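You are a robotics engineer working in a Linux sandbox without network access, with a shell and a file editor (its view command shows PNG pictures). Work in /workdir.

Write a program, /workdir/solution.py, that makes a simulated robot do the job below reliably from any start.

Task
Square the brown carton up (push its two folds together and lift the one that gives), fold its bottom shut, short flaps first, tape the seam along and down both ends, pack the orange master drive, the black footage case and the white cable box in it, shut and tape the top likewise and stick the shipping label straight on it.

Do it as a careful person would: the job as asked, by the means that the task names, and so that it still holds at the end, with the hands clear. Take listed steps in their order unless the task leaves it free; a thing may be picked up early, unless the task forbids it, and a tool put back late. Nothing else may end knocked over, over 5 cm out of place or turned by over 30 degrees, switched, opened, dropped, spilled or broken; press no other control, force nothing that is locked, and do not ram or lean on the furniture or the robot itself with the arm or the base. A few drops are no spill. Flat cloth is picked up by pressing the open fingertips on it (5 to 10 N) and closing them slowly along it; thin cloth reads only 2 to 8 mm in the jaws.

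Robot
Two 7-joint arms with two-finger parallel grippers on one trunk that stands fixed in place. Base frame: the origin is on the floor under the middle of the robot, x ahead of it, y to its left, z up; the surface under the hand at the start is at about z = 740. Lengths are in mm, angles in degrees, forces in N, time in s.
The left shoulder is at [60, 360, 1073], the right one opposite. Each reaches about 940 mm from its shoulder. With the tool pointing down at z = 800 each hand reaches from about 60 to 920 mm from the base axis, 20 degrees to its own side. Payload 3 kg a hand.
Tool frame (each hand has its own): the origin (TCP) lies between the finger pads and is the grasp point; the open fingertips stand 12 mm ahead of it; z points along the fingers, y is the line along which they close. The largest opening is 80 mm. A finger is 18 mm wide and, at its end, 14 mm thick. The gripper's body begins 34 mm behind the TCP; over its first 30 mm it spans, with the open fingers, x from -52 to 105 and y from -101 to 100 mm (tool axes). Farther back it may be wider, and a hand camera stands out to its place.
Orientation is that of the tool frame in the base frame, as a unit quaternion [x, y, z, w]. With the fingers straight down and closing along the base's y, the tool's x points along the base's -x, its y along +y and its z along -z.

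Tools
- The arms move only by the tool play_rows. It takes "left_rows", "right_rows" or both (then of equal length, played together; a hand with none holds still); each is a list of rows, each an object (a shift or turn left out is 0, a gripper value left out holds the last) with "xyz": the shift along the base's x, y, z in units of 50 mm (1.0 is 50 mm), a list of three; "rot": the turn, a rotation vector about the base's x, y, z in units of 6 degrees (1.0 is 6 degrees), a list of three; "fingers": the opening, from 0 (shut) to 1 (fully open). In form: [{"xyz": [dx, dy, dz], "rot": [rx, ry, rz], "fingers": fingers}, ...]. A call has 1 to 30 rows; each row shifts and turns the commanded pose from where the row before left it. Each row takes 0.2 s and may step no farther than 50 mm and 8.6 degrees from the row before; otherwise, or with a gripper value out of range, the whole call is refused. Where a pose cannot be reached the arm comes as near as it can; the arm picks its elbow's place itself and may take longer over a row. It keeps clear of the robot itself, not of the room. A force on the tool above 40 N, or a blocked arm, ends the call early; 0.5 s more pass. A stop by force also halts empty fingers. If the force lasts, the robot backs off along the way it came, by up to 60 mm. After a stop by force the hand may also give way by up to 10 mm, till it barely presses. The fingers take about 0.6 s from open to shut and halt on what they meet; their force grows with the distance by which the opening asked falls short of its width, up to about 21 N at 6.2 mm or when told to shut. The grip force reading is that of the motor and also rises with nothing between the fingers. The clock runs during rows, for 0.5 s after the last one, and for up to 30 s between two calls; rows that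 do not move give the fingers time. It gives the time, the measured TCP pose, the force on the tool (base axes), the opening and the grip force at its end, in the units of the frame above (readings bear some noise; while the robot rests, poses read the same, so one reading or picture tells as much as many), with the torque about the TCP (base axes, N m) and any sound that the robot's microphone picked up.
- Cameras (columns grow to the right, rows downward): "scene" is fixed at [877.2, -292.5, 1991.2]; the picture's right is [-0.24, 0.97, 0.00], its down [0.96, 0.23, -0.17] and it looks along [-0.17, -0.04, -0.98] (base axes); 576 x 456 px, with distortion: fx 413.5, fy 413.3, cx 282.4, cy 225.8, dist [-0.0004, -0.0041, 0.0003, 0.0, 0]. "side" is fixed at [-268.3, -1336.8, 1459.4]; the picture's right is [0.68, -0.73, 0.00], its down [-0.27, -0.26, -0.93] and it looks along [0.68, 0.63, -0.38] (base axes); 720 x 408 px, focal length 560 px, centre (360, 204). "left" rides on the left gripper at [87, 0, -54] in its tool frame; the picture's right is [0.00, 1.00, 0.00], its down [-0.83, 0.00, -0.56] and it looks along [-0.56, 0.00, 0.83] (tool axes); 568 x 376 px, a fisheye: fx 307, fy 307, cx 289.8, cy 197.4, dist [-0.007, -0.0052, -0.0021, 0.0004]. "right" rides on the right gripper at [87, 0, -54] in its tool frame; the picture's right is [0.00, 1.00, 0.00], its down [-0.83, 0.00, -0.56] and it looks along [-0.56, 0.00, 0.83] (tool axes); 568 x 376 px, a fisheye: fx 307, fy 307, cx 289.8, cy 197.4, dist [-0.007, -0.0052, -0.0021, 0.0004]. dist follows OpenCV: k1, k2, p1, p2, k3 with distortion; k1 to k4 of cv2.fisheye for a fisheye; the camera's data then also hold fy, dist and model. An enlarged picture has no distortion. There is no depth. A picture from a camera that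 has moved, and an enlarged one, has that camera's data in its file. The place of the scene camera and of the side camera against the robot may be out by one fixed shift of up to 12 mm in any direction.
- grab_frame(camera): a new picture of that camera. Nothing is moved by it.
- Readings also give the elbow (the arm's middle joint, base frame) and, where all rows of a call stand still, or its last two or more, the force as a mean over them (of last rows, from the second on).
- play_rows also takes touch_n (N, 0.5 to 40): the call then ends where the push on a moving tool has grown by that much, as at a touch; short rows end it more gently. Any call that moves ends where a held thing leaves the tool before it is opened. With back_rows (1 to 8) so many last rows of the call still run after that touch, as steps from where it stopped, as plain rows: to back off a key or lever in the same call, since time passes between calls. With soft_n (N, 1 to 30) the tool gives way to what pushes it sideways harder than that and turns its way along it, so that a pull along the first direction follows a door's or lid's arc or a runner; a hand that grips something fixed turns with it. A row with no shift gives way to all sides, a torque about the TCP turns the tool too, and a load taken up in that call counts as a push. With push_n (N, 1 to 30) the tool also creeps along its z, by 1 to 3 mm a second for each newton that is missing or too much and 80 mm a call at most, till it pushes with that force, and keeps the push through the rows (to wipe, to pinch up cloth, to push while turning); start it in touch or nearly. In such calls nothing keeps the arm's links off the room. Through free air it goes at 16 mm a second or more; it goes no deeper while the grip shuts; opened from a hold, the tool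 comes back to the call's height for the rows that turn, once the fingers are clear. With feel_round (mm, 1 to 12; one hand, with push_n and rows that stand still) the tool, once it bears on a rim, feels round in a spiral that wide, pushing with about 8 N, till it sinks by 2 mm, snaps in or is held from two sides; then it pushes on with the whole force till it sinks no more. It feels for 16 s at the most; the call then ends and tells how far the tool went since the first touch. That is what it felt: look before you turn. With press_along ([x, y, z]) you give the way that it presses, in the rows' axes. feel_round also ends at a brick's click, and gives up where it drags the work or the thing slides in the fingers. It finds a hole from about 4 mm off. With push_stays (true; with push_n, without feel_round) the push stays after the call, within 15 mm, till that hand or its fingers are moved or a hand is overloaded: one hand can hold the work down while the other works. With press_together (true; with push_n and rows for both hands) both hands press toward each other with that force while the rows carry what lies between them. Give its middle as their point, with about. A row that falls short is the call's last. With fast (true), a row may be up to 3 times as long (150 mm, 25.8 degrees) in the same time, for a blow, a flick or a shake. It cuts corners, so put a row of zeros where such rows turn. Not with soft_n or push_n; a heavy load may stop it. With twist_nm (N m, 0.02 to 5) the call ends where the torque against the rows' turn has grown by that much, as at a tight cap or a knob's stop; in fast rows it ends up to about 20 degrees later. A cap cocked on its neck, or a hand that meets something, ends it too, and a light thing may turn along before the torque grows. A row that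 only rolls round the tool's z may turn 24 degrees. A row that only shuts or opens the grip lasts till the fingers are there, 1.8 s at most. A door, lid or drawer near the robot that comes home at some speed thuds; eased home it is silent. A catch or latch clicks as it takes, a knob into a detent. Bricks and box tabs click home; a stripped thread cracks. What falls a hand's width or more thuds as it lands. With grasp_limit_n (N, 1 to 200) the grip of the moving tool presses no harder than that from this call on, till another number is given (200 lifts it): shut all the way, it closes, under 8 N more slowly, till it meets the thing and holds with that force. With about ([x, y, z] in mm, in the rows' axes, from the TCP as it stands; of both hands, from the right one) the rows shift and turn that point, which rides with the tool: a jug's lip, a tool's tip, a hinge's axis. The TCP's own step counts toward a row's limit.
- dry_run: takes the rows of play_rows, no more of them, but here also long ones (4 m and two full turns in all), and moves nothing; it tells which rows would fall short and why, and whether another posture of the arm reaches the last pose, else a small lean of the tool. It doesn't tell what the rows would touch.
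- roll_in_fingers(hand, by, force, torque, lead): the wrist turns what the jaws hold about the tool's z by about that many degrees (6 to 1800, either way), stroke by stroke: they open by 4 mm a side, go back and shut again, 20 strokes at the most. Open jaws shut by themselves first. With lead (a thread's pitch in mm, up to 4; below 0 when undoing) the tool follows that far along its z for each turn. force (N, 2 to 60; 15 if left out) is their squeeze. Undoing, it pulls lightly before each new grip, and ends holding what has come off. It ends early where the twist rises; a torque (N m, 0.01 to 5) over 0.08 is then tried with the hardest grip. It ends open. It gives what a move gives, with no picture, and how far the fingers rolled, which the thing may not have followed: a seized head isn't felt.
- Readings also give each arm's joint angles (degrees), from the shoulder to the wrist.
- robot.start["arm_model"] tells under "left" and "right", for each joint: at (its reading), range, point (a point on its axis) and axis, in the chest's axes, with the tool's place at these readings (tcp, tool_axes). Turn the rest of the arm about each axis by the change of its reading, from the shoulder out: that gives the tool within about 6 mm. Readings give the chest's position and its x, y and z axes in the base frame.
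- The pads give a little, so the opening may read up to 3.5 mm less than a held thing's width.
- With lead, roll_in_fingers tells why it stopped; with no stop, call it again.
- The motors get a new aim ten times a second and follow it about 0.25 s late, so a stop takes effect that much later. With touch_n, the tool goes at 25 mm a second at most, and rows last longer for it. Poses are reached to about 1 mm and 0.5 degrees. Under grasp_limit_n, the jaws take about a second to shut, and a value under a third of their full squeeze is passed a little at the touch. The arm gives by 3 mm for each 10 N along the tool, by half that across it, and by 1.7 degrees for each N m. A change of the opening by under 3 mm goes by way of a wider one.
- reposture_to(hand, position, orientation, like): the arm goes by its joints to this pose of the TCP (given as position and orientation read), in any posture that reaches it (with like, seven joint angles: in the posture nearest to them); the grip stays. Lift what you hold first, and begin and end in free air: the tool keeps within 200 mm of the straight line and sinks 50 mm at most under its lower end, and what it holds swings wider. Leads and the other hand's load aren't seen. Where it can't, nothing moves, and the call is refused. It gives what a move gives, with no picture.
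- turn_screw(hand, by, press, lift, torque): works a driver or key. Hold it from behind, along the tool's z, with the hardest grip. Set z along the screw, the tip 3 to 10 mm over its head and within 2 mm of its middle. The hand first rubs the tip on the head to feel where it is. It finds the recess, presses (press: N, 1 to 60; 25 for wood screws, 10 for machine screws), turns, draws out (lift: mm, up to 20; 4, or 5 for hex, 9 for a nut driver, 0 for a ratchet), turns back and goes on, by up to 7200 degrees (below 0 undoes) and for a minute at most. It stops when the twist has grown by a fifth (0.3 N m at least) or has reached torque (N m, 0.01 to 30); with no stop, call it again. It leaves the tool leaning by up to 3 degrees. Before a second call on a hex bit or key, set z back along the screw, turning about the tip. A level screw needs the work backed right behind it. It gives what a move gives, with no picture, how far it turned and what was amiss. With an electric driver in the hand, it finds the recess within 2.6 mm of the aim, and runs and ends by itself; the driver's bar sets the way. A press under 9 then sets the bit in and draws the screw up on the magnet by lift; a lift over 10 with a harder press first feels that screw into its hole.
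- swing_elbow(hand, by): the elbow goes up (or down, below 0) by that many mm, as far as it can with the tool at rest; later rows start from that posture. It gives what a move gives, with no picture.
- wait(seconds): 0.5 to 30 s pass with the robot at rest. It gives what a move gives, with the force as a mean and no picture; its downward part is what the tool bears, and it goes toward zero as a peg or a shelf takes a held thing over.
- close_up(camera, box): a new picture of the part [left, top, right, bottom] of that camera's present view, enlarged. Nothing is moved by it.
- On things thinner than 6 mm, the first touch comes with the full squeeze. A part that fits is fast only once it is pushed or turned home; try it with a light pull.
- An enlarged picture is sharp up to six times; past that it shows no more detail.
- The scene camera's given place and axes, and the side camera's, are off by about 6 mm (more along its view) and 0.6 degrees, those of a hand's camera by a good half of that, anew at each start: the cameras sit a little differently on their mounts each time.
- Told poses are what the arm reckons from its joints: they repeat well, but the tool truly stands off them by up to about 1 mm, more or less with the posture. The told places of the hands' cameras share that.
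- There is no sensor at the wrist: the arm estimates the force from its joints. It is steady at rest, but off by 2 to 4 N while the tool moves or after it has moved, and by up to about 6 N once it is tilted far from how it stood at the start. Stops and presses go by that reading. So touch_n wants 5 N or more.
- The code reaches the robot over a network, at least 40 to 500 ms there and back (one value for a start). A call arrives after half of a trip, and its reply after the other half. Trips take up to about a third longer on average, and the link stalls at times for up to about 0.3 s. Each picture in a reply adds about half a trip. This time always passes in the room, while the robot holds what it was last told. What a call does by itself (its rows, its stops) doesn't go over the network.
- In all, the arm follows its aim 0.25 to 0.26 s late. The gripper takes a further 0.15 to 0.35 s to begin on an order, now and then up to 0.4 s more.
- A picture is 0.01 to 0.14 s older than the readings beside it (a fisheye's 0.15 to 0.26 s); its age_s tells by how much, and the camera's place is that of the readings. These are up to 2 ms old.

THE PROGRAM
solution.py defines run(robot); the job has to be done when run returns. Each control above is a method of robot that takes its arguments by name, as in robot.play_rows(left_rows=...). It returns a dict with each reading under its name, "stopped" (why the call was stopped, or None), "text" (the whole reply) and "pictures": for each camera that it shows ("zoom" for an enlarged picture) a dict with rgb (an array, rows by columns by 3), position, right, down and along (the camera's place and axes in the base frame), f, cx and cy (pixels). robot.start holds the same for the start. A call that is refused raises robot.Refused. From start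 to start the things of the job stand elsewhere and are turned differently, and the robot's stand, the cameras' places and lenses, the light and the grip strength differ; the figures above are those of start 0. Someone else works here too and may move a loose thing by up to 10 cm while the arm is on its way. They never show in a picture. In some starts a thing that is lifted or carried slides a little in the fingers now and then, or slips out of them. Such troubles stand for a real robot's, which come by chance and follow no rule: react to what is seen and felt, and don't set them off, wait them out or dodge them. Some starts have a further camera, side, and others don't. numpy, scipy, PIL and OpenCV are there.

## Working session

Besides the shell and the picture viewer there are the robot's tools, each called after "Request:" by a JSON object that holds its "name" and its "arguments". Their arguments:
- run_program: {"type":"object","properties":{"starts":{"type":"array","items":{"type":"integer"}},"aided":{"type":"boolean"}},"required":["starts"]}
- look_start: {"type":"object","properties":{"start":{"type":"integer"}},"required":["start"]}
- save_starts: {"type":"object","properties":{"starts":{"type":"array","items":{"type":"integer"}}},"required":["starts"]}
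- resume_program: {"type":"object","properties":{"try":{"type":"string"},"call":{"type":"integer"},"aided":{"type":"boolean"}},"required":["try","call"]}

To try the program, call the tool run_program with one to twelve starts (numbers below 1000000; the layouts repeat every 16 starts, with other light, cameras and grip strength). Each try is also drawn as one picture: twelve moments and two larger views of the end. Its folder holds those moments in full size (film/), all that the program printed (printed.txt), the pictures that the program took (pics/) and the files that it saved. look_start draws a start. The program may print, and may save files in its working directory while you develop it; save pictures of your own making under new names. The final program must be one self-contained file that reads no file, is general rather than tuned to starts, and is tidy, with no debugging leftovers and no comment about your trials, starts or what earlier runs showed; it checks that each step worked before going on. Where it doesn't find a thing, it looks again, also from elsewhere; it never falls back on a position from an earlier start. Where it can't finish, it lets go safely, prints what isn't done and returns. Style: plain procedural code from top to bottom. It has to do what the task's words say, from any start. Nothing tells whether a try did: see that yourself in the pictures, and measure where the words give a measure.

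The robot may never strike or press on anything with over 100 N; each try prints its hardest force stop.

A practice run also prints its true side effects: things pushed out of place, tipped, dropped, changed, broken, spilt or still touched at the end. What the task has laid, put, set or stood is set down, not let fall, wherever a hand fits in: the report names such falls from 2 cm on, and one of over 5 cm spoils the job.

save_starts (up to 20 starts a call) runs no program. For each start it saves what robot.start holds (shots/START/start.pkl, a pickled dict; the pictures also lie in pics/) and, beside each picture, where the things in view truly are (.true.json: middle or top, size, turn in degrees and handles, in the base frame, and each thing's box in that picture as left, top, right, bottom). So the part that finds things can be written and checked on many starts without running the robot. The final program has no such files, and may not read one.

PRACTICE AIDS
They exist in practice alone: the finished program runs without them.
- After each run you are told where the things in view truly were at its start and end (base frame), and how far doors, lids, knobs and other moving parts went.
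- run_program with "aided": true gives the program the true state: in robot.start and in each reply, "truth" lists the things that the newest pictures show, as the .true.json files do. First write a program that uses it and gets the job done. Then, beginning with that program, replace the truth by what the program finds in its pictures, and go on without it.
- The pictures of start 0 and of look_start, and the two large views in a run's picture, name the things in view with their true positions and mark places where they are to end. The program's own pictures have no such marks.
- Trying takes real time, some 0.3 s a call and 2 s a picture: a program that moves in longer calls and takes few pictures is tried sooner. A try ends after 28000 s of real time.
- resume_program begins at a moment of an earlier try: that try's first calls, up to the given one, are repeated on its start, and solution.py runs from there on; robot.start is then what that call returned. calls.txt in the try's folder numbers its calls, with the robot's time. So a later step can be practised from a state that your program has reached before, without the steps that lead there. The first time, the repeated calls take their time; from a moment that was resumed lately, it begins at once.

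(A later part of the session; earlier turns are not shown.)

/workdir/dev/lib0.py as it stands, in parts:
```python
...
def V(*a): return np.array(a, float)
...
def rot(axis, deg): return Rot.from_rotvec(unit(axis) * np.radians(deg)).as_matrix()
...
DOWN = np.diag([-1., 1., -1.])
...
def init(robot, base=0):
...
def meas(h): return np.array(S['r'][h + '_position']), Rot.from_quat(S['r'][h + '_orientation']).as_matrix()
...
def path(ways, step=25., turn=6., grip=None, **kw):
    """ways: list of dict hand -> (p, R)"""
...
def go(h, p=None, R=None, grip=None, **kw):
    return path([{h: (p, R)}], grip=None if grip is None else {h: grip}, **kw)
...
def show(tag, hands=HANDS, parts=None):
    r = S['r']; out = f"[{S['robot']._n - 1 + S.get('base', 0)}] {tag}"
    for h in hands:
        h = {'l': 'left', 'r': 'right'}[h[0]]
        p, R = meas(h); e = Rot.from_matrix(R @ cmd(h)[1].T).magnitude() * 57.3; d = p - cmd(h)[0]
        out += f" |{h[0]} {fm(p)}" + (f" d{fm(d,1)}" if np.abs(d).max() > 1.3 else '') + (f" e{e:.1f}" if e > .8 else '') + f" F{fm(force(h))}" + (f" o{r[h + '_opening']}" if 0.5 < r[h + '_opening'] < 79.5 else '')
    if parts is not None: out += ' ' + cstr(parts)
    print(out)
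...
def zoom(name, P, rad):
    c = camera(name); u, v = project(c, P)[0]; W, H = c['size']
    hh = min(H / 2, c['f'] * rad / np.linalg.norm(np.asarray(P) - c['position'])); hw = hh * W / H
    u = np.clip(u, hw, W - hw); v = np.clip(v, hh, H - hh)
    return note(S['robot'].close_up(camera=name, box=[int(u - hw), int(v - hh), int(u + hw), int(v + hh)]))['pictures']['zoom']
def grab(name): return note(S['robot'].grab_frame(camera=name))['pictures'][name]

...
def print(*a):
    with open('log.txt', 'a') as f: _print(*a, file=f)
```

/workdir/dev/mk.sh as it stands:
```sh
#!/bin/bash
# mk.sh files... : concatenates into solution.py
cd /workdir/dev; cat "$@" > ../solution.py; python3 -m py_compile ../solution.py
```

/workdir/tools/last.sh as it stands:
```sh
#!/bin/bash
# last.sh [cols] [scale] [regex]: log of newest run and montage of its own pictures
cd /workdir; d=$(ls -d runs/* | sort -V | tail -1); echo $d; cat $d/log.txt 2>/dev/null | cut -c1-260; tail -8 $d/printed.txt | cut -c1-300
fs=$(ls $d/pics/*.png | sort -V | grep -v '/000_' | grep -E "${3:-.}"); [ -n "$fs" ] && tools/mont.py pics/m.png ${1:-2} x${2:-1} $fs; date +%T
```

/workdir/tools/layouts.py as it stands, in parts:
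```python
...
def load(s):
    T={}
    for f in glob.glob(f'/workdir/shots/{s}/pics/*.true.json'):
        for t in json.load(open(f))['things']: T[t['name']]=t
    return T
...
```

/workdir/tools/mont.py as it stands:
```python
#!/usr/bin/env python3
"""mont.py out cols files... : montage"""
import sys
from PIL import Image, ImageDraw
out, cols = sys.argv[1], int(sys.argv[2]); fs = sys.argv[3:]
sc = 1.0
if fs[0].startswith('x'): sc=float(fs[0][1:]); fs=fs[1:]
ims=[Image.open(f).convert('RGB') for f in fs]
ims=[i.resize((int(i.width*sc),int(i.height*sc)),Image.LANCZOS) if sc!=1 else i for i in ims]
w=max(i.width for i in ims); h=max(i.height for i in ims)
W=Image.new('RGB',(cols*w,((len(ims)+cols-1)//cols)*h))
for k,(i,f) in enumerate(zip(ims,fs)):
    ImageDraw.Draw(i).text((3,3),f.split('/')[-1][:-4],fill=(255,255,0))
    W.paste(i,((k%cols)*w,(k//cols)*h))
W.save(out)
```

```bash
cd /workdir
python3 - <<'EOF'
import pickle,numpy as np
for s in range(16):
    S=pickle.load(open(f'/workdir/shots/{s}/start.pkl','rb')); c=S['pictures']['scene']
    print(s,np.round(c['position']),np.round(c['along'],2),round(c['f']),c['rgb'].shape[:2],np.round(c.get('dist',0),3),'side' in S['pictures'],round(S['pictures']['left']['f']),S['pictures']['left']['rgb'].shape[:2],np.round(S['chest position']))
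print({k:v for k,v in c.items() if k!='rgb'}); print(S.keys())
EOF
tools/mont.py pics/m.png 4 x0.8 $(for s in $(seq 0 15); do ls shots/$s/pics/*scene.png; done)
```

```text
0 [ 877. -292. 1991.] [-0.17 -0.04 -0.98] 414 (456, 576) [-0.    -0.004  0.     0.     0.   ] True 307 (376, 568) [   0.   -0. 1073.]
1 [ 761. -173. 1989.] [-0.2  -0.14 -0.97] 420 (456, 576) [-0.    -0.004  0.     0.     0.   ] True 307 (376, 568) [   0.    0. 1073.]
2 [ 728. -398. 2007.] [-0.07 -0.01 -1.  ] 435 (456, 576) [-0.    -0.004  0.     0.     0.   ] True 307 (376, 568) [   0.   -0. 1073.]
3 [ 381.  142. 2033.] [ 0.15 -0.24 -0.96] 332 (456, 576) [-0.    -0.004  0.     0.     0.   ] True 307 (376, 568) [   0.    0. 1073.]
4 [ 333. -224. 2023.] [ 0.23 -0.06 -0.97] 503 (456, 576) [-0.    -0.004  0.     0.     0.   ] True 307 (376, 568) [   0.   -0. 1073.]
5 [ 764. -334. 1991.] [-0.15 -0.01 -0.99] 432 (456, 576) [-0.    -0.004  0.     0.     0.   ] True 307 (376, 568) [  -0.    0. 1073.]
6 [ 292. -273. 1956.] [ 0.29 -0.03 -0.96] 482 (456, 576) [-0.    -0.004  0.     0.     0.   ] True 307 (376, 568) [  -0.   -0. 1073.]
7 [ 598. -412. 2050.] [-0.01 -0.01 -1.  ] 430 (456, 576) [-0.    -0.004  0.     0.     0.   ] True 307 (376, 568) [   0.   -0. 1073.]
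8 [ 679. -181. 2045.] [-0.09 -0.05 -1.  ] 392 (456, 576) [-0.    -0.004  0.     0.     0.   ] True 307 (376, 568) [   0.    0. 1073.]
9 [ 800. -288. 1967.] [-0.18 -0.11 -0.98] 421 (456, 576) [-0.    -0.004  0.     0.     0.   ] True 307 (376, 568) [  -0.   -0. 1073.]
10 [ 688.   36. 2000.] [-0.04 -0.22 -0.98] 359 (456, 576) [-0.    -0.004  0.     0.     0.   ] True 307 (376, 568) [   0.    0. 1073.]
11 [  89.  -72. 2297.] [ 0.32 -0.17 -0.93] 567 (456, 576) [-0.    -0.004  0.     0.     0.   ] True 307 (376, 568) [  -0.   -0. 1073.]
12 [ 194.  172. 2270.] [ 0.25 -0.29 -0.92] 481 (456, 576) [-0.    -0.004  0.     0.     0.   ] True 307 (376, 568) [   0.    0. 1073.]
13 [ 652. -416. 2038.] [-0.16  0.06 -0.99] 444 (456, 576) [-0.    -0.004  0.     0.     0.   ] True 307 (376, 568) [  -0.    0. 1073.]
14 [ 669. -340. 2022.] [-0.1  -0.05 -0.99] 424 (456, 576) [-0.    -0.004  0.     0.     0.   ] True 307 (376, 568) [   0.   -0. 1073.]
15 [ 173. -166. 1944.] [ 0.39 -0.08 -0.92] 493 (456, 576) [-0.    -0.004  0.     0.     0.   ] True 307 (376, 568) [   0.   -0. 1073.]
{'position': array([ 172.8, -166.5, 1943.6]), 'right': array([-0.195 , -0.9808,  0.    ]), 'down': array([-0.9008,  0.1791, -0.3955]), 'along': array([ 0.3879, -0.0771, -0.9185]), 'f': 493.1, 'cx': 282.4, 'cy': 225.8, 'fy': 492.8, 'dist': array([-0.0004, -0.0041,  0.0003,  0.    ,  0.    ]), 'model': 'radial', 'age_s': 0.057}
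dict_keys(['stopped', 'text', 'time', 'left_position', 'left_orientation', 'left_wrist_force', 'left_wrist_torque', 'left_opening', 'left_grasp_force', 'left_joint angles', 'left_elbow', 'right_position', 'right_orientation', 'right_wrist_force', 'right_wrist_torque', 'right_opening', 'right_grasp_force', 'right_joint angles', 'right_elbow', 'chest position', 'chest axes', 'pictures', 'arm_model'])
```

View /workdir/pics/m.png

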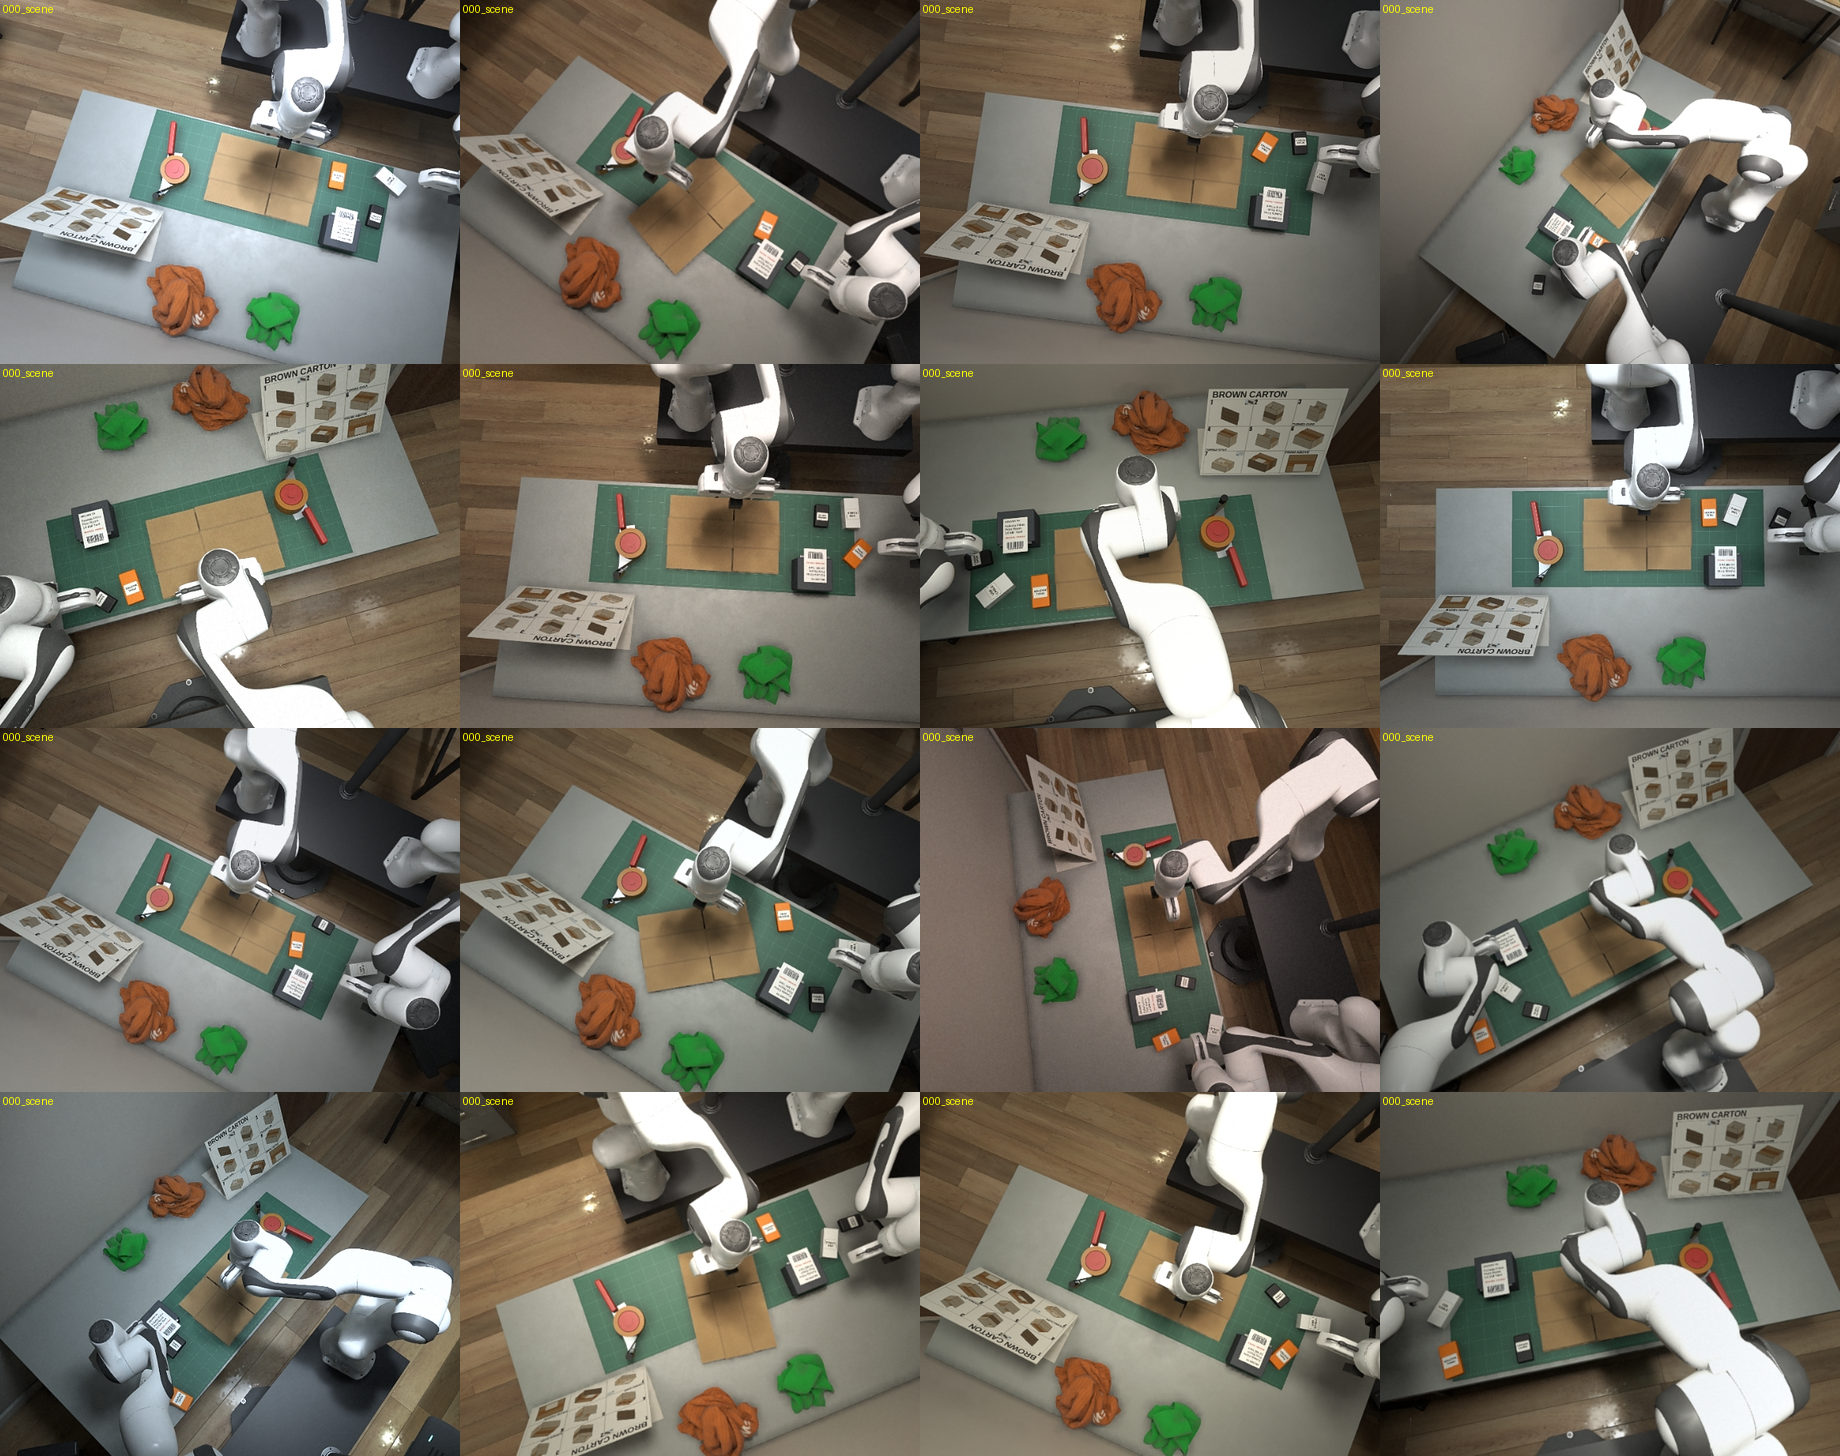

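```bash
cd /workdir
ls runs/013_start2; cat runs/013_start2/log.txt | cut -c1-170; cat > dev/e1.py <<'EOF'
import pickle
def run(robot):
    init(robot,0); out={'pads':[]}
    path([{'left':(V(420,600,1120),rot(Z,35)@DOWN),'right':(V(440,-560,1120),rot(Z,-30)@DOWN)},{'left':(V(150,740,1120),rot(Z,75)@DOWN),'right':(V(150,-740,1120),rot(Z,-75)@DOWN)}],step=45,turn=8,grip={'right':0}); show('park')
    out['scene']=grab('scene'); out['truth']=dict(S['truth']); m=np.array(S['truth']['green packing mat']['centre'])
    out['zooms']=[zoom('scene',m+V(20,y,0),r) for y,r in ((-346,190),(0,290),(380,250))]
    out['items']={n:zoom('scene',S['truth'][n]['centre'],100) for n in ('orange master drive','black footage case','white cable box','shipping label') if n in S['truth']}
    R=rot(X,80)@rot(Z,-90)@DOWN
    go('right',V(450,-450,1120),rot(X,40)@rot(Z,-90)@DOWN,step=45,turn=8)
    for x,y,z in ((500,-120,1050),(680,-120,860),(680,120,1050),(500,120,860),(590,0,830),(590,0,1080)):
        go('right',V(x,m[1]+y,z),R,step=45,turn=8); show('at','r'); out['pads'].append((meas('right'),zoom('scene',meas('right')[0],80)))
    pickle.dump(out,open('data.pkl','wb'))
EOF
dev/mk.sh lib0.py e1.py
```

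```text
calls.txt
film
film.png
log.txt
pics
printed.txt
solution.py
[1] above |l 555,-50,872 F0,0,0 |r 555,-476,873 F-2,3,-0 o20.1
[2] low |l 554,-50,764 F0,1,1 |r 555,-476,774 F-0,2,0 o20.1
   STOP row 5 (left hand): the force on the tool passed its limit at 40 
[3] touch |l 556,-49,758 F1,2,1 o13.9
   STOP row 8 (right hand): the force on the tool changed by as much as 
[5] touch |r 556,-476,762 F-1,2,2 o20.1
[ 555.7 -482.9  748.6]
[7] in |l 555,-54,759 F1,1,-0 |r 556,-468,762 F-1,-0,1 o20.1 C 580,-184,750 y-90 t2 rw=2 
[8] push |l 555,-56,759 F1,4,0 |r 555,-467,762 F-1,-2,1 o20.5 C 580,-185,749 y-90 t2 rw=2 
[9] push |l 555,-56,758 d-0.6,2.9,-1.1 F1,9,-0 |r 555,-467,763 d-0.5,-2.1,0.1 F-1,-7,0 o21.1 C 581,-185,749 y-90 t2 rw=2 
[10] push |l 555,-56,758 d-0.6,5.0,-1.3 F-0,13,1 |r 556,-467,764 d-0.2,-4.0,0.3 F-2,-10,0 o21.7 C 581,-185,749 y-90 t2 rw=2 
[11] push |l 556,-57,758 d0.3,7.3,-1.2 F0,17,2 |r 555,-466,764 d-0.3,-5.9,0.7 F-2,-14,0 o22.3 C 581,-186,749 y-90 t2 rw=2 
[12] a4 |l 556,-57,758 d0.3,7.3,-1.3 F0,17,2 |r 555,-466,770 d-0.6,-6.1,0.5 F-2,-14,-0 o22.0 C 581,-186,749 y-90 t2 rw=4 
[13] a6 |l 556,-57,758 d0.3,6.3,-1.2 F1,15,1 |r 555,-466,776 d-0.5,-5.4,0.7 F-2,-12,-0 o22.0 C 581,-186,749 y-90 t2 rw=6 
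[14] a10 |l 556,-56,758 d0.1,4.5,-1.2 F1,11,1 |r 555,-465,788 d-0.5,-3.9,0.9 F-2,-9,0 o21.4 C 581,-186,749 y-90 t2 rw=10 
[15] a16 |l 555,-56,758 d-0.5,3.4,-1.2 F1,10,1 |r 555,-462,805 d-0.5,-2.5,0.7 F-0,-6,-0 o21.1 C 581,-185,751 y-90 t1 rw=14 
[16] a25 |l 555,-54,758 d-1.0,3.3,-1.3 F0,9,-1 |r 556,-455,831 d0.1,-2.8,1.4 F-1,-6,-2 o21.1 C 580,-183,755 y-90 t2 rw=18 
[17] a40 |l 555,-54,758 d-0.7,1.8,-1.3 F1,5,-2 |r 556,-430,867 F-1,-4,-0 o20.8 C 581,-184,749 y-90 t2 rw=40 
[18] a55 |l 555,-54,758 d-0.5,2.3,-1.3 F0,5,-0 |r 555,-397,898 F1,-4,2 o20.8 C 581,-184,749 y-90 t2 rw=55 
[20] shift |l 555,-94,758 d-0.9,1.9,-0.9 F1,4,-1 |r 556,-437,899 d0.1,-0.7,1.9 F-1,-1,3 o20.8 C 581,-225,749 y-90 t2 rw=56 
[21] tilt |l 555,-93,760 F1,4,-0 |r 556,-437,898 d0.1,-0.6,1.5 F-1,-1,3 o20.8 C 581,-224,751 y-90 t3 rw=56 
[22] a62 0 |l 555,-93,759 F0,4,-0 |r 555,-420,909 d-0.5,-1.6,1.4 F-2,-4,2 o20.8 C 580,-224,751 y-90 t3 rw=63 
[23] a68 1 |l 555,-92,759 d-0.8,1.4,-0.6 F1,4,-1 |r 556,-404,917 d0.0,-1.9,2.8 F-2,-5,6 o20.8 C 581,-223,751 y-90 t3 rw=69 
[24] a68 3 |l 555,-92,759 d-0.9,1.4,-0.6 F1,5,-1 |r 556,-404,917 d0.3,-2.2,4.7 F-4,-6,10 o20.8 C 581,-223,751 y-90 t3 rw=69 
[25] a68 5 |l 555,-92,759 d-0.9,1.5,-0.7 F1,5,-1 |r 556,-403,917 d0.5,-2.9,6.4 F-4,-7,12 o20.8 C 581,-223,751 y-90 t3 rw=69 
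[26] a68 7 |l 555,-92,759 d-0.6,1.8,-0.6 F1,5,-1 |r 556,-404,917 d0.4,-3.8,8.1 F-5,-9,16 o20.8 C 581,-223,751 y-90 t3 rw=69 
[28] leave |l 555,-90,759 F1,4,-1 |r 557,-403,916 d1.0,-3.5,7.1 F-2,-7,14 o20.8 C 581,-220,751 y-90 t3 rw=68 
[29] leave |l 555,-85,759 F0,4,-0 |r 556,-402,914 d0.4,-2.5,5.4 F-1,-6,12 o20.8 C 581,-216,751 y-90 t3 rw=66 
[30] leave |l 554,-82,759 F1,3,-0 |r 556,-402,913 d0.1,-2.2,4.2 F-0,-5,10 o20.8 C 580,-213,751 y-90 t3 rw=65 
55.02842140197754 [ 555.7 -500.6  763.6]
```

Request:
{"name": "run_program", "arguments": {"starts": [0,3,9,10,12,15], "aided": true}}

```text
start 0: the program ran to its end; ended at 21 s after 22 calls; force stops 0; side effects: none; picture: runs/029_start0/film.png
truly, at the start (base frame, mm): brown carton middle [622.0, -117.0, 746.0], turned -90.0 degrees; orange master drive middle [541.0, 68.0, 755.0], turned -88.0 degrees; brown carton inside top [577.0, -117.0, 832.0], turned -90.0 degrees; black footage case middle [659.0, 233.0, 756.0], turned -94.0 degrees; white cable box middle [515.0, 262.0, 760.0], turned 152.0 degrees; shipping label middle [726.0, 109.0, 819.0], turned -90.0 degrees; brown carton back bottom flap middle [528.0, -287.0, 756.0], turned to 0.0 degrees (shut 90.0, open 0.0); brown carton back wall middle [622.0, -287.0, 756.0], turned to 178.0 degrees (shut 90.0, open 0.0); brown carton front bottom flap middle [528.0, -117.0, 746.0], turned to 0.0 degrees (shut 90.0, open 0.0); brown carton left bottom flap middle [532.0, -82.0, 753.0], turned to 0.0 degrees (shut 90.0, open 0.0); green packing mat middle [637.0, -202.0, 742.0], turned -90.0 degrees; brown carton left wall middle [622.0, -82.0, 753.0], turned to 2.0 degrees (shut 90.0, open 0.0); brown carton right bottom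 flap middle [532.0, -322.0, 749.0], turned to -0.0 degrees (shut 90.0, open 0.0); brown carton right wall middle [622.0, -322.0, 749.0], turned to 2.0 degrees (shut 90.0, open 0.0); brown carton back top flap middle [716.0, -286.0, 756.0], turned to 0.0 degrees (shut 90.0, open 0.0); label feeder middle [752.0, 109.0, 781.0], turned -90.0 degrees
truly, at the end (base frame, mm): brown carton middle [622.0, -117.0, 746.0], turned -90.0 degrees; orange master drive middle [541.0, 68.0, 755.0], turned -88.0 degrees; brown carton inside top [577.0, -117.0, 832.0], turned -90.0 degrees; black footage case middle [659.0, 233.0, 756.0], turned -94.0 degrees; white cable box middle [515.0, 262.0, 760.0], turned 152.0 degrees; shipping label middle [726.0, 109.0, 819.0], turned -90.0 degrees; brown carton back wall middle [622.0, -287.0, 756.0], turned to 178.0 degrees (shut 90.0, open 0.0); brown carton back bottom flap middle [528.0, -287.0, 756.0], turned to 0.0 degrees (shut 90.0, open 0.0); green packing mat middle [637.0, -202.0, 742.0], turned -90.0 degrees; brown carton left wall middle [622.0, -82.0, 753.0], turned to 2.0 degrees (shut 90.0, open 0.0); brown carton front bottom flap middle [528.0, -117.0, 746.0], turned to 0.0 degrees (shut 90.0, open 0.0); brown carton right wall middle [622.0, -322.0, 749.0], turned to 2.0 degrees (shut 90.0, open 0.0); brown carton left bottom flap middle [532.0, -82.0, 753.0], turned to 0.0 degrees (shut 90.0, open 0.0); brown carton right bottom flap middle [532.0, -322.0, 749.0], turned to -0.0 degrees (shut 90.0, open 0.0); brown carton back top flap middle [716.0, -286.0, 756.0], turned to 0.0 degrees (shut 90.0, open 0.0); brown carton front top flap middle [715.0, -116.0, 746.0], turned to 0.0 degrees (shut 90.0, open 0.0)
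truly, parts that move: brown carton back bottom flap turns from 90 (shut) to 0 (open) degrees: 0 at the start, 0 to 0 on the way, 0 at the end; brown carton back wall turns from 90 (shut) to 0 (open) degrees: 178 at the start, 178 to 178 on the way, 178 at the end; brown carton front bottom flap turns from 90 (shut) to 0 (open) degrees: 0 at the start, 0 to 0 on the way, 0 at the end; brown carton left bottom flap turns from 90 (shut) to 0 (open) degrees: 0 at the start, 0 to 0 on the way, 0 at the end; brown carton left wall turns from 90 (shut) to 0 (open) degrees: 2 at the start, 2 to 2 on the way, 2 at the end; brown carton right bottom flap turns from 90 (shut) to 0 (open) degrees: -0 at the start, -0 to -0 on the way, -0 at the end; brown carton right wall turns from 90 (shut) to 0 (open) degrees: 2 at the start, 2 to 2 on the way, 2 at the end; brown carton back top flap turns from 90 (shut) to 0 (open) degrees: 0 at the start, 0 to 0 on the way, 0 at the end

start 3: the program ran to its end; ended at 22 s after 22 calls; force stops 0; side effects: none; picture: runs/029_start3/film.png
truly, at the start (base frame, mm): brown carton middle [492.0, -159.0, 746.0], turned -11.0 degrees; orange master drive middle [450.0, 100.0, 755.0], turned -88.0 degrees; brown carton inside top [484.0, -203.0, 832.0], turned -11.0 degrees; black footage case middle [576.0, 404.0, 752.0], turned 28.0 degrees; white cable box middle [407.0, 177.0, 760.0], turned -81.0 degrees; shipping label middle [635.0, 140.0, 819.0], turned -90.0 degrees; label feeder middle [661.0, 140.0, 781.0], turned -90.0 degrees; brown carton back bottom flap middle [642.0, -283.0, 756.0], turned to 0.0 degrees (shut 90.0, open 0.0); brown carton back wall middle [659.0, -191.0, 756.0], turned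 to 178.0 degrees (shut 90.0, open 0.0); brown carton right bottom flap middle [677.0, -285.0, 749.0], turned to -0.0 degrees (shut 90.0, open 0.0); brown carton back top flap middle [677.0, -98.0, 756.0], turned to 0.0 degrees (shut 90.0, open 0.0); brown carton left top flap middle [474.0, -64.0, 753.0], turned to 0.0 degrees (shut 90.0, open 0.0); green packing mat middle [545.0, -170.0, 742.0], turned -90.0 degrees; brown carton front top flap middle [510.0, -67.0, 746.0], turned to 0.0 degrees (shut 90.0, open 0.0); brown carton front bottom flap middle [475.0, -251.0, 746.0], turned to 0.0 degrees (shut 90.0, open 0.0); brown carton left bottom flap middle [441.0, -241.0, 753.0], turned to 0.0 degrees (shut 90.0, open 0.0)
truly, at the end (base frame, mm): brown carton middle [492.0, -159.0, 746.0], turned -11.0 degrees; orange master drive middle [450.0, 100.0, 755.0], turned -88.0 degrees; brown carton inside top [484.0, -203.0, 832.0], turned -11.0 degrees; black footage case middle [576.0, 404.0, 752.0], turned 28.0 degrees; white cable box middle [407.0, 177.0, 760.0], turned -81.0 degrees; shipping label middle [635.0, 140.0, 819.0], turned -90.0 degrees; brown carton back wall middle [659.0, -191.0, 756.0], turned to 178.0 degrees (shut 90.0, open 0.0); green packing mat middle [545.0, -170.0, 742.0], turned -90.0 degrees; brown carton back top flap middle [677.0, -98.0, 756.0], turned to 0.0 degrees (shut 90.0, open 0.0); brown carton back bottom flap middle [642.0, -283.0, 756.0], turned to 0.0 degrees (shut 90.0, open 0.0); brown carton left wall middle [458.0, -153.0, 753.0], turned to 2.0 degrees (shut 90.0, open 0.0); brown carton front top flap middle [510.0, -67.0, 746.0], turned to 0.0 degrees (shut 90.0, open 0.0); brown carton right bottom flap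 middle [677.0, -285.0, 749.0], turned to -0.0 degrees (shut 90.0, open 0.0); brown carton left top flap middle [474.0, -64.0, 753.0], turned to 0.0 degrees (shut 90.0, open 0.0); brown carton front bottom flap middle [475.0, -251.0, 746.0], turned to 0.0 degrees (shut 90.0, open 0.0); brown carton left bottom flap middle [441.0, -241.0, 753.0], turned to 0.0 degrees (shut 90.0, open 0.0)
truly, parts that move: brown carton back bottom flap turns from 90 (shut) to 0 (open) degrees: 0 at the start, 0 to 0 on the way, 0 at the end; brown carton back wall turns from 90 (shut) to 0 (open) degrees: 178 at the start, 178 to 178 on the way, 178 at the end; brown carton right bottom flap turns from 90 (shut) to 0 (open) degrees: -0 at the start, -0 to -0 on the way, -0 at the end; brown carton back top flap turns from 90 (shut) to 0 (open) degrees: 0 at the start, 0 to 0 on the way, 0 at the end; brown carton left top flap turns from 90 (shut) to 0 (open) degrees: 0 at the start, 0 to 0 on the way, 0 at the end; brown carton front top flap turns from 90 (shut) to 0 (open) degrees: 0 at the start, 0 to 0 on the way, 0 at the end; brown carton front bottom flap turns from 90 (shut) to 0 (open) degrees: 0 at the start, 0 to 0 on the way, 0 at the end; brown carton left bottom flap turns from 90 (shut) to 0 (open) degrees: 0 at the start, 0 to 0 on the way, 0 at the end

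start 9: the program ran to its end; ended at 21 s after 22 calls; force stops 0; side effects: none; picture: runs/029_start9/film.png
truly, at the start (base frame, mm): brown carton middle [610.0, -265.0, 746.0], turned -51.0 degrees; orange master drive middle [420.0, -108.0, 755.0], turned 125.0 degrees; brown carton inside top [575.0, -293.0, 832.0], turned -51.0 degrees; black footage case middle [624.0, 120.0, 756.0], turned 117.0 degrees; white cable box middle [403.0, 155.0, 760.0], turned -160.0 degrees; shipping label middle [635.0, -10.0, 819.0], turned -90.0 degrees; brown carton front bottom flap middle [537.0, -325.0, 746.0], turned to 0.0 degrees (shut 90.0, open 0.0); brown carton left bottom flap middle [518.0, -295.0, 753.0], turned to 0.0 degrees (shut 90.0, open 0.0); green packing mat middle [545.0, -320.0, 742.0], turned -90.0 degrees; label feeder middle [661.0, -10.0, 781.0], turned -90.0 degrees; brown carton back bottom flap middle [645.0, -456.0, 756.0], turned to 0.0 degrees (shut 90.0, open 0.0); brown carton left wall middle [588.0, -238.0, 753.0], turned to 2.0 degrees (shut 90.0, open 0.0); brown carton back wall middle [718.0, -397.0, 756.0], turned to 178.0 degrees (shut 90.0, open 0.0); brown carton right bottom flap middle [670.0, -481.0, 749.0], turned to -0.0 degrees (shut 90.0, open 0.0); brown carton right wall middle [740.0, -424.0, 749.0], turned to 2.0 degrees (shut 90.0, open 0.0); brown carton left top flap middle [657.0, -181.0, 753.0], turned to 0.0 degrees (shut 90.0, open 0.0)
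truly, at the end (base frame, mm): brown carton middle [610.0, -265.0, 746.0], turned -51.0 degrees; orange master drive middle [420.0, -108.0, 755.0], turned 125.0 degrees; brown carton inside top [575.0, -293.0, 832.0], turned -51.0 degrees; black footage case middle [624.0, 120.0, 756.0], turned 117.0 degrees; white cable box middle [403.0, 155.0, 760.0], turned -160.0 degrees; shipping label middle [635.0, -10.0, 819.0], turned -90.0 degrees; brown carton left bottom flap middle [518.0, -295.0, 753.0], turned to 0.0 degrees (shut 90.0, open 0.0); brown carton left wall middle [588.0, -238.0, 753.0], turned to 2.0 degrees (shut 90.0, open 0.0); brown carton front bottom flap middle [537.0, -325.0, 746.0], turned to 0.0 degrees (shut 90.0, open 0.0); green packing mat middle [545.0, -320.0, 742.0], turned -90.0 degrees; brown carton back bottom flap middle [645.0, -456.0, 756.0], turned to 0.0 degrees (shut 90.0, open 0.0); brown carton back wall middle [718.0, -397.0, 756.0], turned to 178.0 degrees (shut 90.0, open 0.0); brown carton left top flap middle [657.0, -181.0, 753.0], turned to 0.0 degrees (shut 90.0, open 0.0); brown carton front top flap middle [683.0, -206.0, 746.0], turned to 0.0 degrees (shut 90.0, open 0.0); brown carton right bottom flap middle [670.0, -481.0, 749.0], turned to -0.0 degrees (shut 90.0, open 0.0); brown carton right wall middle [740.0, -424.0, 749.0], turned to 2.0 degrees (shut 90.0, open 0.0)
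truly, parts that move: brown carton front bottom flap turns from 90 (shut) to 0 (open) degrees: 0 at the start, 0 to 0 on the way, 0 at the end; brown carton left bottom flap turns from 90 (shut) to 0 (open) degrees: 0 at the start, 0 to 0 on the way, 0 at the end; brown carton back bottom flap turns from 90 (shut) to 0 (open) degrees: 0 at the start, 0 to 0 on the way, 0 at the end; brown carton left wall turns from 90 (shut) to 0 (open) degrees: 2 at the start, 2 to 2 on the way, 2 at the end; brown carton back wall turns from 90 (shut) to 0 (open) degrees: 178 at the start, 178 to 178 on the way, 178 at the end; brown carton right bottom flap turns from 90 (shut) to 0 (open) degrees: -0 at the start, -0 to -0 on the way, -0 at the end; brown carton right wall turns from 90 (shut) to 0 (open) degrees: 2 at the start, 2 to 2 on the way, 2 at the end; brown carton left top flap turns from 90 (shut) to 0 (open) degrees: 0 at the start, 0 to 0 on the way, 0 at the end

start 10: the program ran to its end; ended at 19 s after 22 calls; force stops 0; side effects: none; picture: runs/029_start10/film.png
truly, at the start (base frame, mm): brown carton middle [573.0, -72.0, 746.0], turned -90.0 degrees; orange master drive middle [647.0, 309.0, 755.0], turned -77.0 degrees; brown carton inside top [529.0, -71.0, 832.0], turned -90.0 degrees; black footage case middle [522.0, 105.0, 756.0], turned -113.0 degrees; white cable box middle [448.0, 305.0, 760.0], turned -24.0 degrees; shipping label middle [679.0, 153.0, 819.0], turned -90.0 degrees; brown carton back wall middle [572.0, -242.0, 756.0], turned to 178.0 degrees (shut 90.0, open 0.0); label feeder middle [705.0, 152.0, 781.0], turned -90.0 degrees; brown carton back bottom flap middle [478.0, -241.0, 756.0], turned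 to 0.0 degrees (shut 90.0, open 0.0); brown carton right wall middle [572.0, -277.0, 749.0], turned to 2.0 degrees (shut 90.0, open 0.0); green packing mat middle [588.0, -157.0, 742.0], turned -90.0 degrees; brown carton back top flap middle [666.0, -242.0, 756.0], turned to 0.0 degrees (shut 90.0, open 0.0); brown carton right bottom flap middle [482.0, -276.0, 749.0], turned to -0.0 degrees (shut 90.0, open 0.0); brown carton right top flap middle [662.0, -277.0, 749.0], turned to -0.0 degrees (shut 90.0, open 0.0); brown carton left wall middle [573.0, -37.0, 753.0], turned to 2.0 degrees (shut 90.0, open 0.0); brown carton front bottom flap middle [479.0, -71.0, 746.0], turned to 0.0 degrees (shut 90.0, open 0.0)
truly, at the end (base frame, mm): brown carton middle [573.0, -72.0, 746.0], turned -90.0 degrees; orange master drive middle [647.0, 309.0, 755.0], turned -77.0 degrees; brown carton inside top [529.0, -71.0, 832.0], turned -90.0 degrees; black footage case middle [522.0, 105.0, 756.0], turned -113.0 degrees; white cable box middle [448.0, 305.0, 760.0], turned -24.0 degrees; shipping label middle [679.0, 153.0, 819.0], turned -90.0 degrees; brown carton back wall middle [572.0, -242.0, 756.0], turned to 178.0 degrees (shut 90.0, open 0.0); green packing mat middle [588.0, -157.0, 742.0], turned -90.0 degrees; brown carton back top flap middle [666.0, -242.0, 756.0], turned to 0.0 degrees (shut 90.0, open 0.0); brown carton left wall middle [573.0, -37.0, 753.0], turned to 2.0 degrees (shut 90.0, open 0.0); brown carton right wall middle [572.0, -277.0, 749.0], turned to 2.0 degrees (shut 90.0, open 0.0); brown carton back bottom flap middle [478.0, -241.0, 756.0], turned to 0.0 degrees (shut 90.0, open 0.0); brown carton front top flap middle [667.0, -72.0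, 746.0], turned to 0.0 degrees (shut 90.0, open 0.0); brown carton left top flap middle [663.0, -37.0, 753.0], turned to 0.0 degrees (shut 90.0, open 0.0); brown carton right top flap middle [662.0, -277.0, 749.0], turned to -0.0 degrees (shut 90.0, open 0.0); brown carton front bottom flap middle [479.0, -71.0, 746.0], turned to 0.0 degrees (shut 90.0, open 0.0)
truly, parts that move: brown carton back wall turns from 90 (shut) to 0 (open) degrees: 178 at the start, 178 to 178 on the way, 178 at the end; brown carton back bottom flap turns from 90 (shut) to 0 (open) degrees: 0 at the start, 0 to 0 on the way, 0 at the end; brown carton right wall turns from 90 (shut) to 0 (open) degrees: 2 at the start, 2 to 2 on the way, 2 at the end; brown carton back top flap turns from 90 (shut) to 0 (open) degrees: 0 at the start, 0 to 0 on the way, 0 at the end; brown carton right bottom flap turns from 90 (shut) to 0 (open) degrees: -0 at the start, -0 to -0 on the way, -0 at the end; brown carton right top flap turns from 90 (shut) to 0 (open) degrees: -0 at the start, -0 to -0 on the way, -0 at the end; brown carton left wall turns from 90 (shut) to 0 (open) degrees: 2 at the start, 2 to 2 on the way, 2 at the end; brown carton front bottom flap turns from 90 (shut) to 0 (open) degrees: 0 at the start, 0 to 0 on the way, 0 at the end

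start 12: the program ran to its end; ended at 28 s after 22 calls; force stops 0; side effects: none; picture: runs/029_start12/film.png
truly, at the start (base frame, mm): brown carton middle [524.0, -184.0, 746.0], turned -89.0 degrees; orange master drive middle [402.0, 207.0, 755.0], turned 103.0 degrees; brown carton inside top [480.0, -184.0, 832.0], turned -89.0 degrees; black footage case middle [546.0, 74.0, 756.0], turned -176.0 degrees; white cable box middle [525.0, 248.0, 758.0], turned -147.0 degrees; shipping label middle [627.0, 42.0, 819.0], turned -89.0 degrees; label feeder middle [653.0, 43.0, 781.0], turned -89.0 degrees; brown carton front bottom flap middle [430.0, -185.0, 746.0], turned to 0.0 degrees (shut 90.0, open 0.0); brown carton left bottom flap middle [434.0, -150.0, 753.0], turned to 0.0 degrees (shut 90.0, open 0.0); brown carton left wall middle [524.0, -149.0, 753.0], turned to 2.0 degrees (shut 90.0, open 0.0); green packing mat middle [540.0, -268.0, 742.0], turned -89.0 degrees; brown carton back bottom flap middle [432.0, -355.0, 756.0], turned to 0.0 degrees (shut 90.0, open 0.0); brown carton back wall middle [526.0, -354.0, 756.0], turned to 178.0 degrees (shut 90.0, open 0.0); brown carton left top flap middle [614.0, -148.0, 753.0], turned to 0.0 degrees (shut 90.0, open 0.0); brown carton right bottom flap middle [436.0, -390.0, 749.0], turned to -0.0 degrees (shut 90.0, open 0.0); brown carton front top flap middle [618.0, -183.0, 746.0], turned to 0.0 degrees (shut 90.0, open 0.0)
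truly, at the end (base frame, mm): brown carton middle [524.0, -184.0, 746.0], turned -89.0 degrees; orange master drive middle [402.0, 207.0, 755.0], turned 103.0 degrees; brown carton inside top [480.0, -184.0, 832.0], turned -89.0 degrees; black footage case middle [546.0, 74.0, 756.0], turned -176.0 degrees; white cable box middle [525.0, 248.0, 758.0], turned -147.0 degrees; shipping label middle [627.0, 42.0, 819.0], turned -89.0 degrees; brown carton back top flap middle [620.0, -353.0, 756.0], turned to 0.0 degrees (shut 90.0, open 0.0); brown carton back wall middle [526.0, -354.0, 756.0], turned to 178.0 degrees (shut 90.0, open 0.0); green packing mat middle [540.0, -268.0, 742.0], turned -89.0 degrees; brown carton front top flap middle [618.0, -183.0, 746.0], turned to 0.0 degrees (shut 90.0, open 0.0); brown carton left top flap middle [614.0, -148.0, 753.0], turned to 0.0 degrees (shut 90.0, open 0.0); brown carton right top flap middle [616.0, -388.0, 749.0], turned to -0.0 degrees (shut 90.0, open 0.0); brown carton left wall middle [524.0, -149.0, 753.0], turned to 2.0 degrees (shut 90.0, open 0.0); brown carton right wall middle [526.0, -389.0, 749.0], turned to 2.0 degrees (shut 90.0, open 0.0); brown carton back bottom flap middle [432.0, -355.0, 756.0], turned to 0.0 degrees (shut 90.0, open 0.0); brown carton front bottom flap middle [430.0, -185.0, 746.0], turned to 0.0 degrees (shut 90.0, open 0.0)
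truly, parts that move: brown carton front bottom flap turns from 90 (shut) to 0 (open) degrees: 0 at the start, 0 to 0 on the way, 0 at the end; brown carton left bottom flap turns from 90 (shut) to 0 (open) degrees: 0 at the start, 0 to 0 on the way, 0 at the end; brown carton left wall turns from 90 (shut) to 0 (open) degrees: 2 at the start, 2 to 2 on the way, 2 at the end; brown carton back bottom flap turns from 90 (shut) to 0 (open) degrees: 0 at the start, 0 to 0 on the way, 0 at the end; brown carton back wall turns from 90 (shut) to 0 (open) degrees: 178 at the start, 178 to 178 on the way, 178 at the end; brown carton left top flap turns from 90 (shut) to 0 (open) degrees: 0 at the start, 0 to 0 on the way, 0 at the end; brown carton right bottom flap turns from 90 (shut) to 0 (open) degrees: -0 at the start, -0 to -0 on the way, -0 at the end; brown carton front top flap turns from 90 (shut) to 0 (open) degrees: 0 at the start, 0 to 0 on the way, 0 at the end

start 15: the program ran to its end; ended at 23 s after 22 calls; force stops 0; side effects: none; picture: runs/029_start15/film.png
truly, at the start (base frame, mm): brown carton middle [580.0, -135.0, 746.0], turned -90.0 degrees; orange master drive middle [473.0, 257.0, 755.0], turned 100.0 degrees; brown carton inside top [535.0, -135.0, 832.0], turned -90.0 degrees; black footage case middle [466.0, 38.0, 756.0], turned -88.0 degrees; white cable box middle [635.0, 266.0, 760.0], turned -126.0 degrees; shipping label middle [685.0, 90.0, 819.0], turned -90.0 degrees; brown carton back wall middle [580.0, -305.0, 756.0], turned to 178.0 degrees (shut 90.0, open 0.0); brown carton back top flap middle [674.0, -305.0, 756.0], turned to 0.0 degrees (shut 90.0, open 0.0); green packing mat middle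 [595.0, -220.0, 742.0], turned -90.0 degrees; brown carton right wall middle [580.0, -340.0, 749.0], turned to 2.0 degrees (shut 90.0, open 0.0); brown carton front top flap middle [674.0, -135.0, 746.0], turned to 0.0 degrees (shut 90.0, open 0.0); brown carton back bottom flap middle [486.0, -305.0, 756.0], turned to 0.0 degrees (shut 90.0, open 0.0); brown carton left wall middle [580.0, -100.0, 753.0], turned to 2.0 degrees (shut 90.0, open 0.0); brown carton left top flap middle [670.0, -100.0, 753.0], turned to 0.0 degrees (shut 90.0, open 0.0); brown carton right bottom flap middle [490.0, -340.0, 749.0], turned to -0.0 degrees (shut 90.0, open 0.0); brown carton front bottom flap middle [486.0, -135.0, 746.0], turned to 0.0 degrees (shut 90.0, open 0.0)
truly, at the end (base frame, mm): brown carton middle [580.0, -135.0, 746.0], turned -90.0 degrees; orange master drive middle [473.0, 257.0, 755.0], turned 100.0 degrees; brown carton inside top [535.0, -135.0, 832.0], turned -90.0 degrees; black footage case middle [466.0, 38.0, 756.0], turned -88.0 degrees; white cable box middle [635.0, 266.0, 760.0], turned -126.0 degrees; shipping label middle [685.0, 90.0, 819.0], turned -90.0 degrees; brown carton back wall middle [580.0, -305.0, 756.0], turned to 178.0 degrees (shut 90.0, open 0.0); green packing mat middle [595.0, -220.0, 742.0], turned -90.0 degrees; brown carton back top flap middle [674.0, -305.0, 756.0], turned to 0.0 degrees (shut 90.0, open 0.0); brown carton left wall middle [580.0, -100.0, 753.0], turned to 2.0 degrees (shut 90.0, open 0.0); brown carton back bottom flap middle [486.0, -305.0, 756.0], turned to 0.0 degrees (shut 90.0, open 0.0); brown carton right wall middle [580.0, -340.0, 749.0], turned to 2.0 degrees (shut 90.0, open 0.0);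 brown carton front top flap middle [674.0, -135.0, 746.0], turned to 0.0 degrees (shut 90.0, open 0.0); brown carton left top flap middle [670.0, -100.0, 753.0], turned to 0.0 degrees (shut 90.0, open 0.0); brown carton front bottom flap middle [486.0, -135.0, 746.0], turned to 0.0 degrees (shut 90.0, open 0.0); brown carton left bottom flap middle [490.0, -100.0, 753.0], turned to 0.0 degrees (shut 90.0, open 0.0)
truly, parts that move: brown carton back wall turns from 90 (shut) to 0 (open) degrees: 178 at the start, 178 to 178 on the way, 178 at the end; brown carton back top flap turns from 90 (shut) to 0 (open) degrees: 0 at the start, 0 to 0 on the way, 0 at the end; brown carton right wall turns from 90 (shut) to 0 (open) degrees: 2 at the start, 2 to 2 on the way, 2 at the end; brown carton front top flap turns from 90 (shut) to 0 (open) degrees: 0 at the start, 0 to 0 on the way, 0 at the end; brown carton back bottom flap turns from 90 (shut) to 0 (open) degrees: 0 at the start, 0 to 0 on the way, 0 at the end; brown carton left wall turns from 90 (shut) to 0 (open) degrees: 2 at the start, 2 to 2 on the way, 2 at the end; brown carton left top flap turns from 90 (shut) to 0 (open) degrees: 0 at the start, 0 to 0 on the way, 0 at the end; brown carton right bottom flap turns from 90 (shut) to 0 (open) degrees: -0 at the start, -0 to -0 on the way, -0 at the end
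```

```bash
cd /workdir; ls runs | tail -6; tools/last.sh 5 0.6 
```

```text
029_start0
029_start10
029_start12
029_start15
029_start3
029_start9
runs/029_start15
[1] park |l 149,739,1120 F2,0,2 |r 150,-740,1120 F1,0,-0
[11] at |r 500,-340,1050 F-2,1,2
[13] at |r 680,-341,860 F-3,3,2
[15] at |r 680,-100,1050 F-3,2,2
[17] at |r 500,-100,859 F-2,2,3
[19] at |r 591,-219,830 F-2,2,2
[21] at |r 590,-219,1079 F-3,2,2
14:30:32
```

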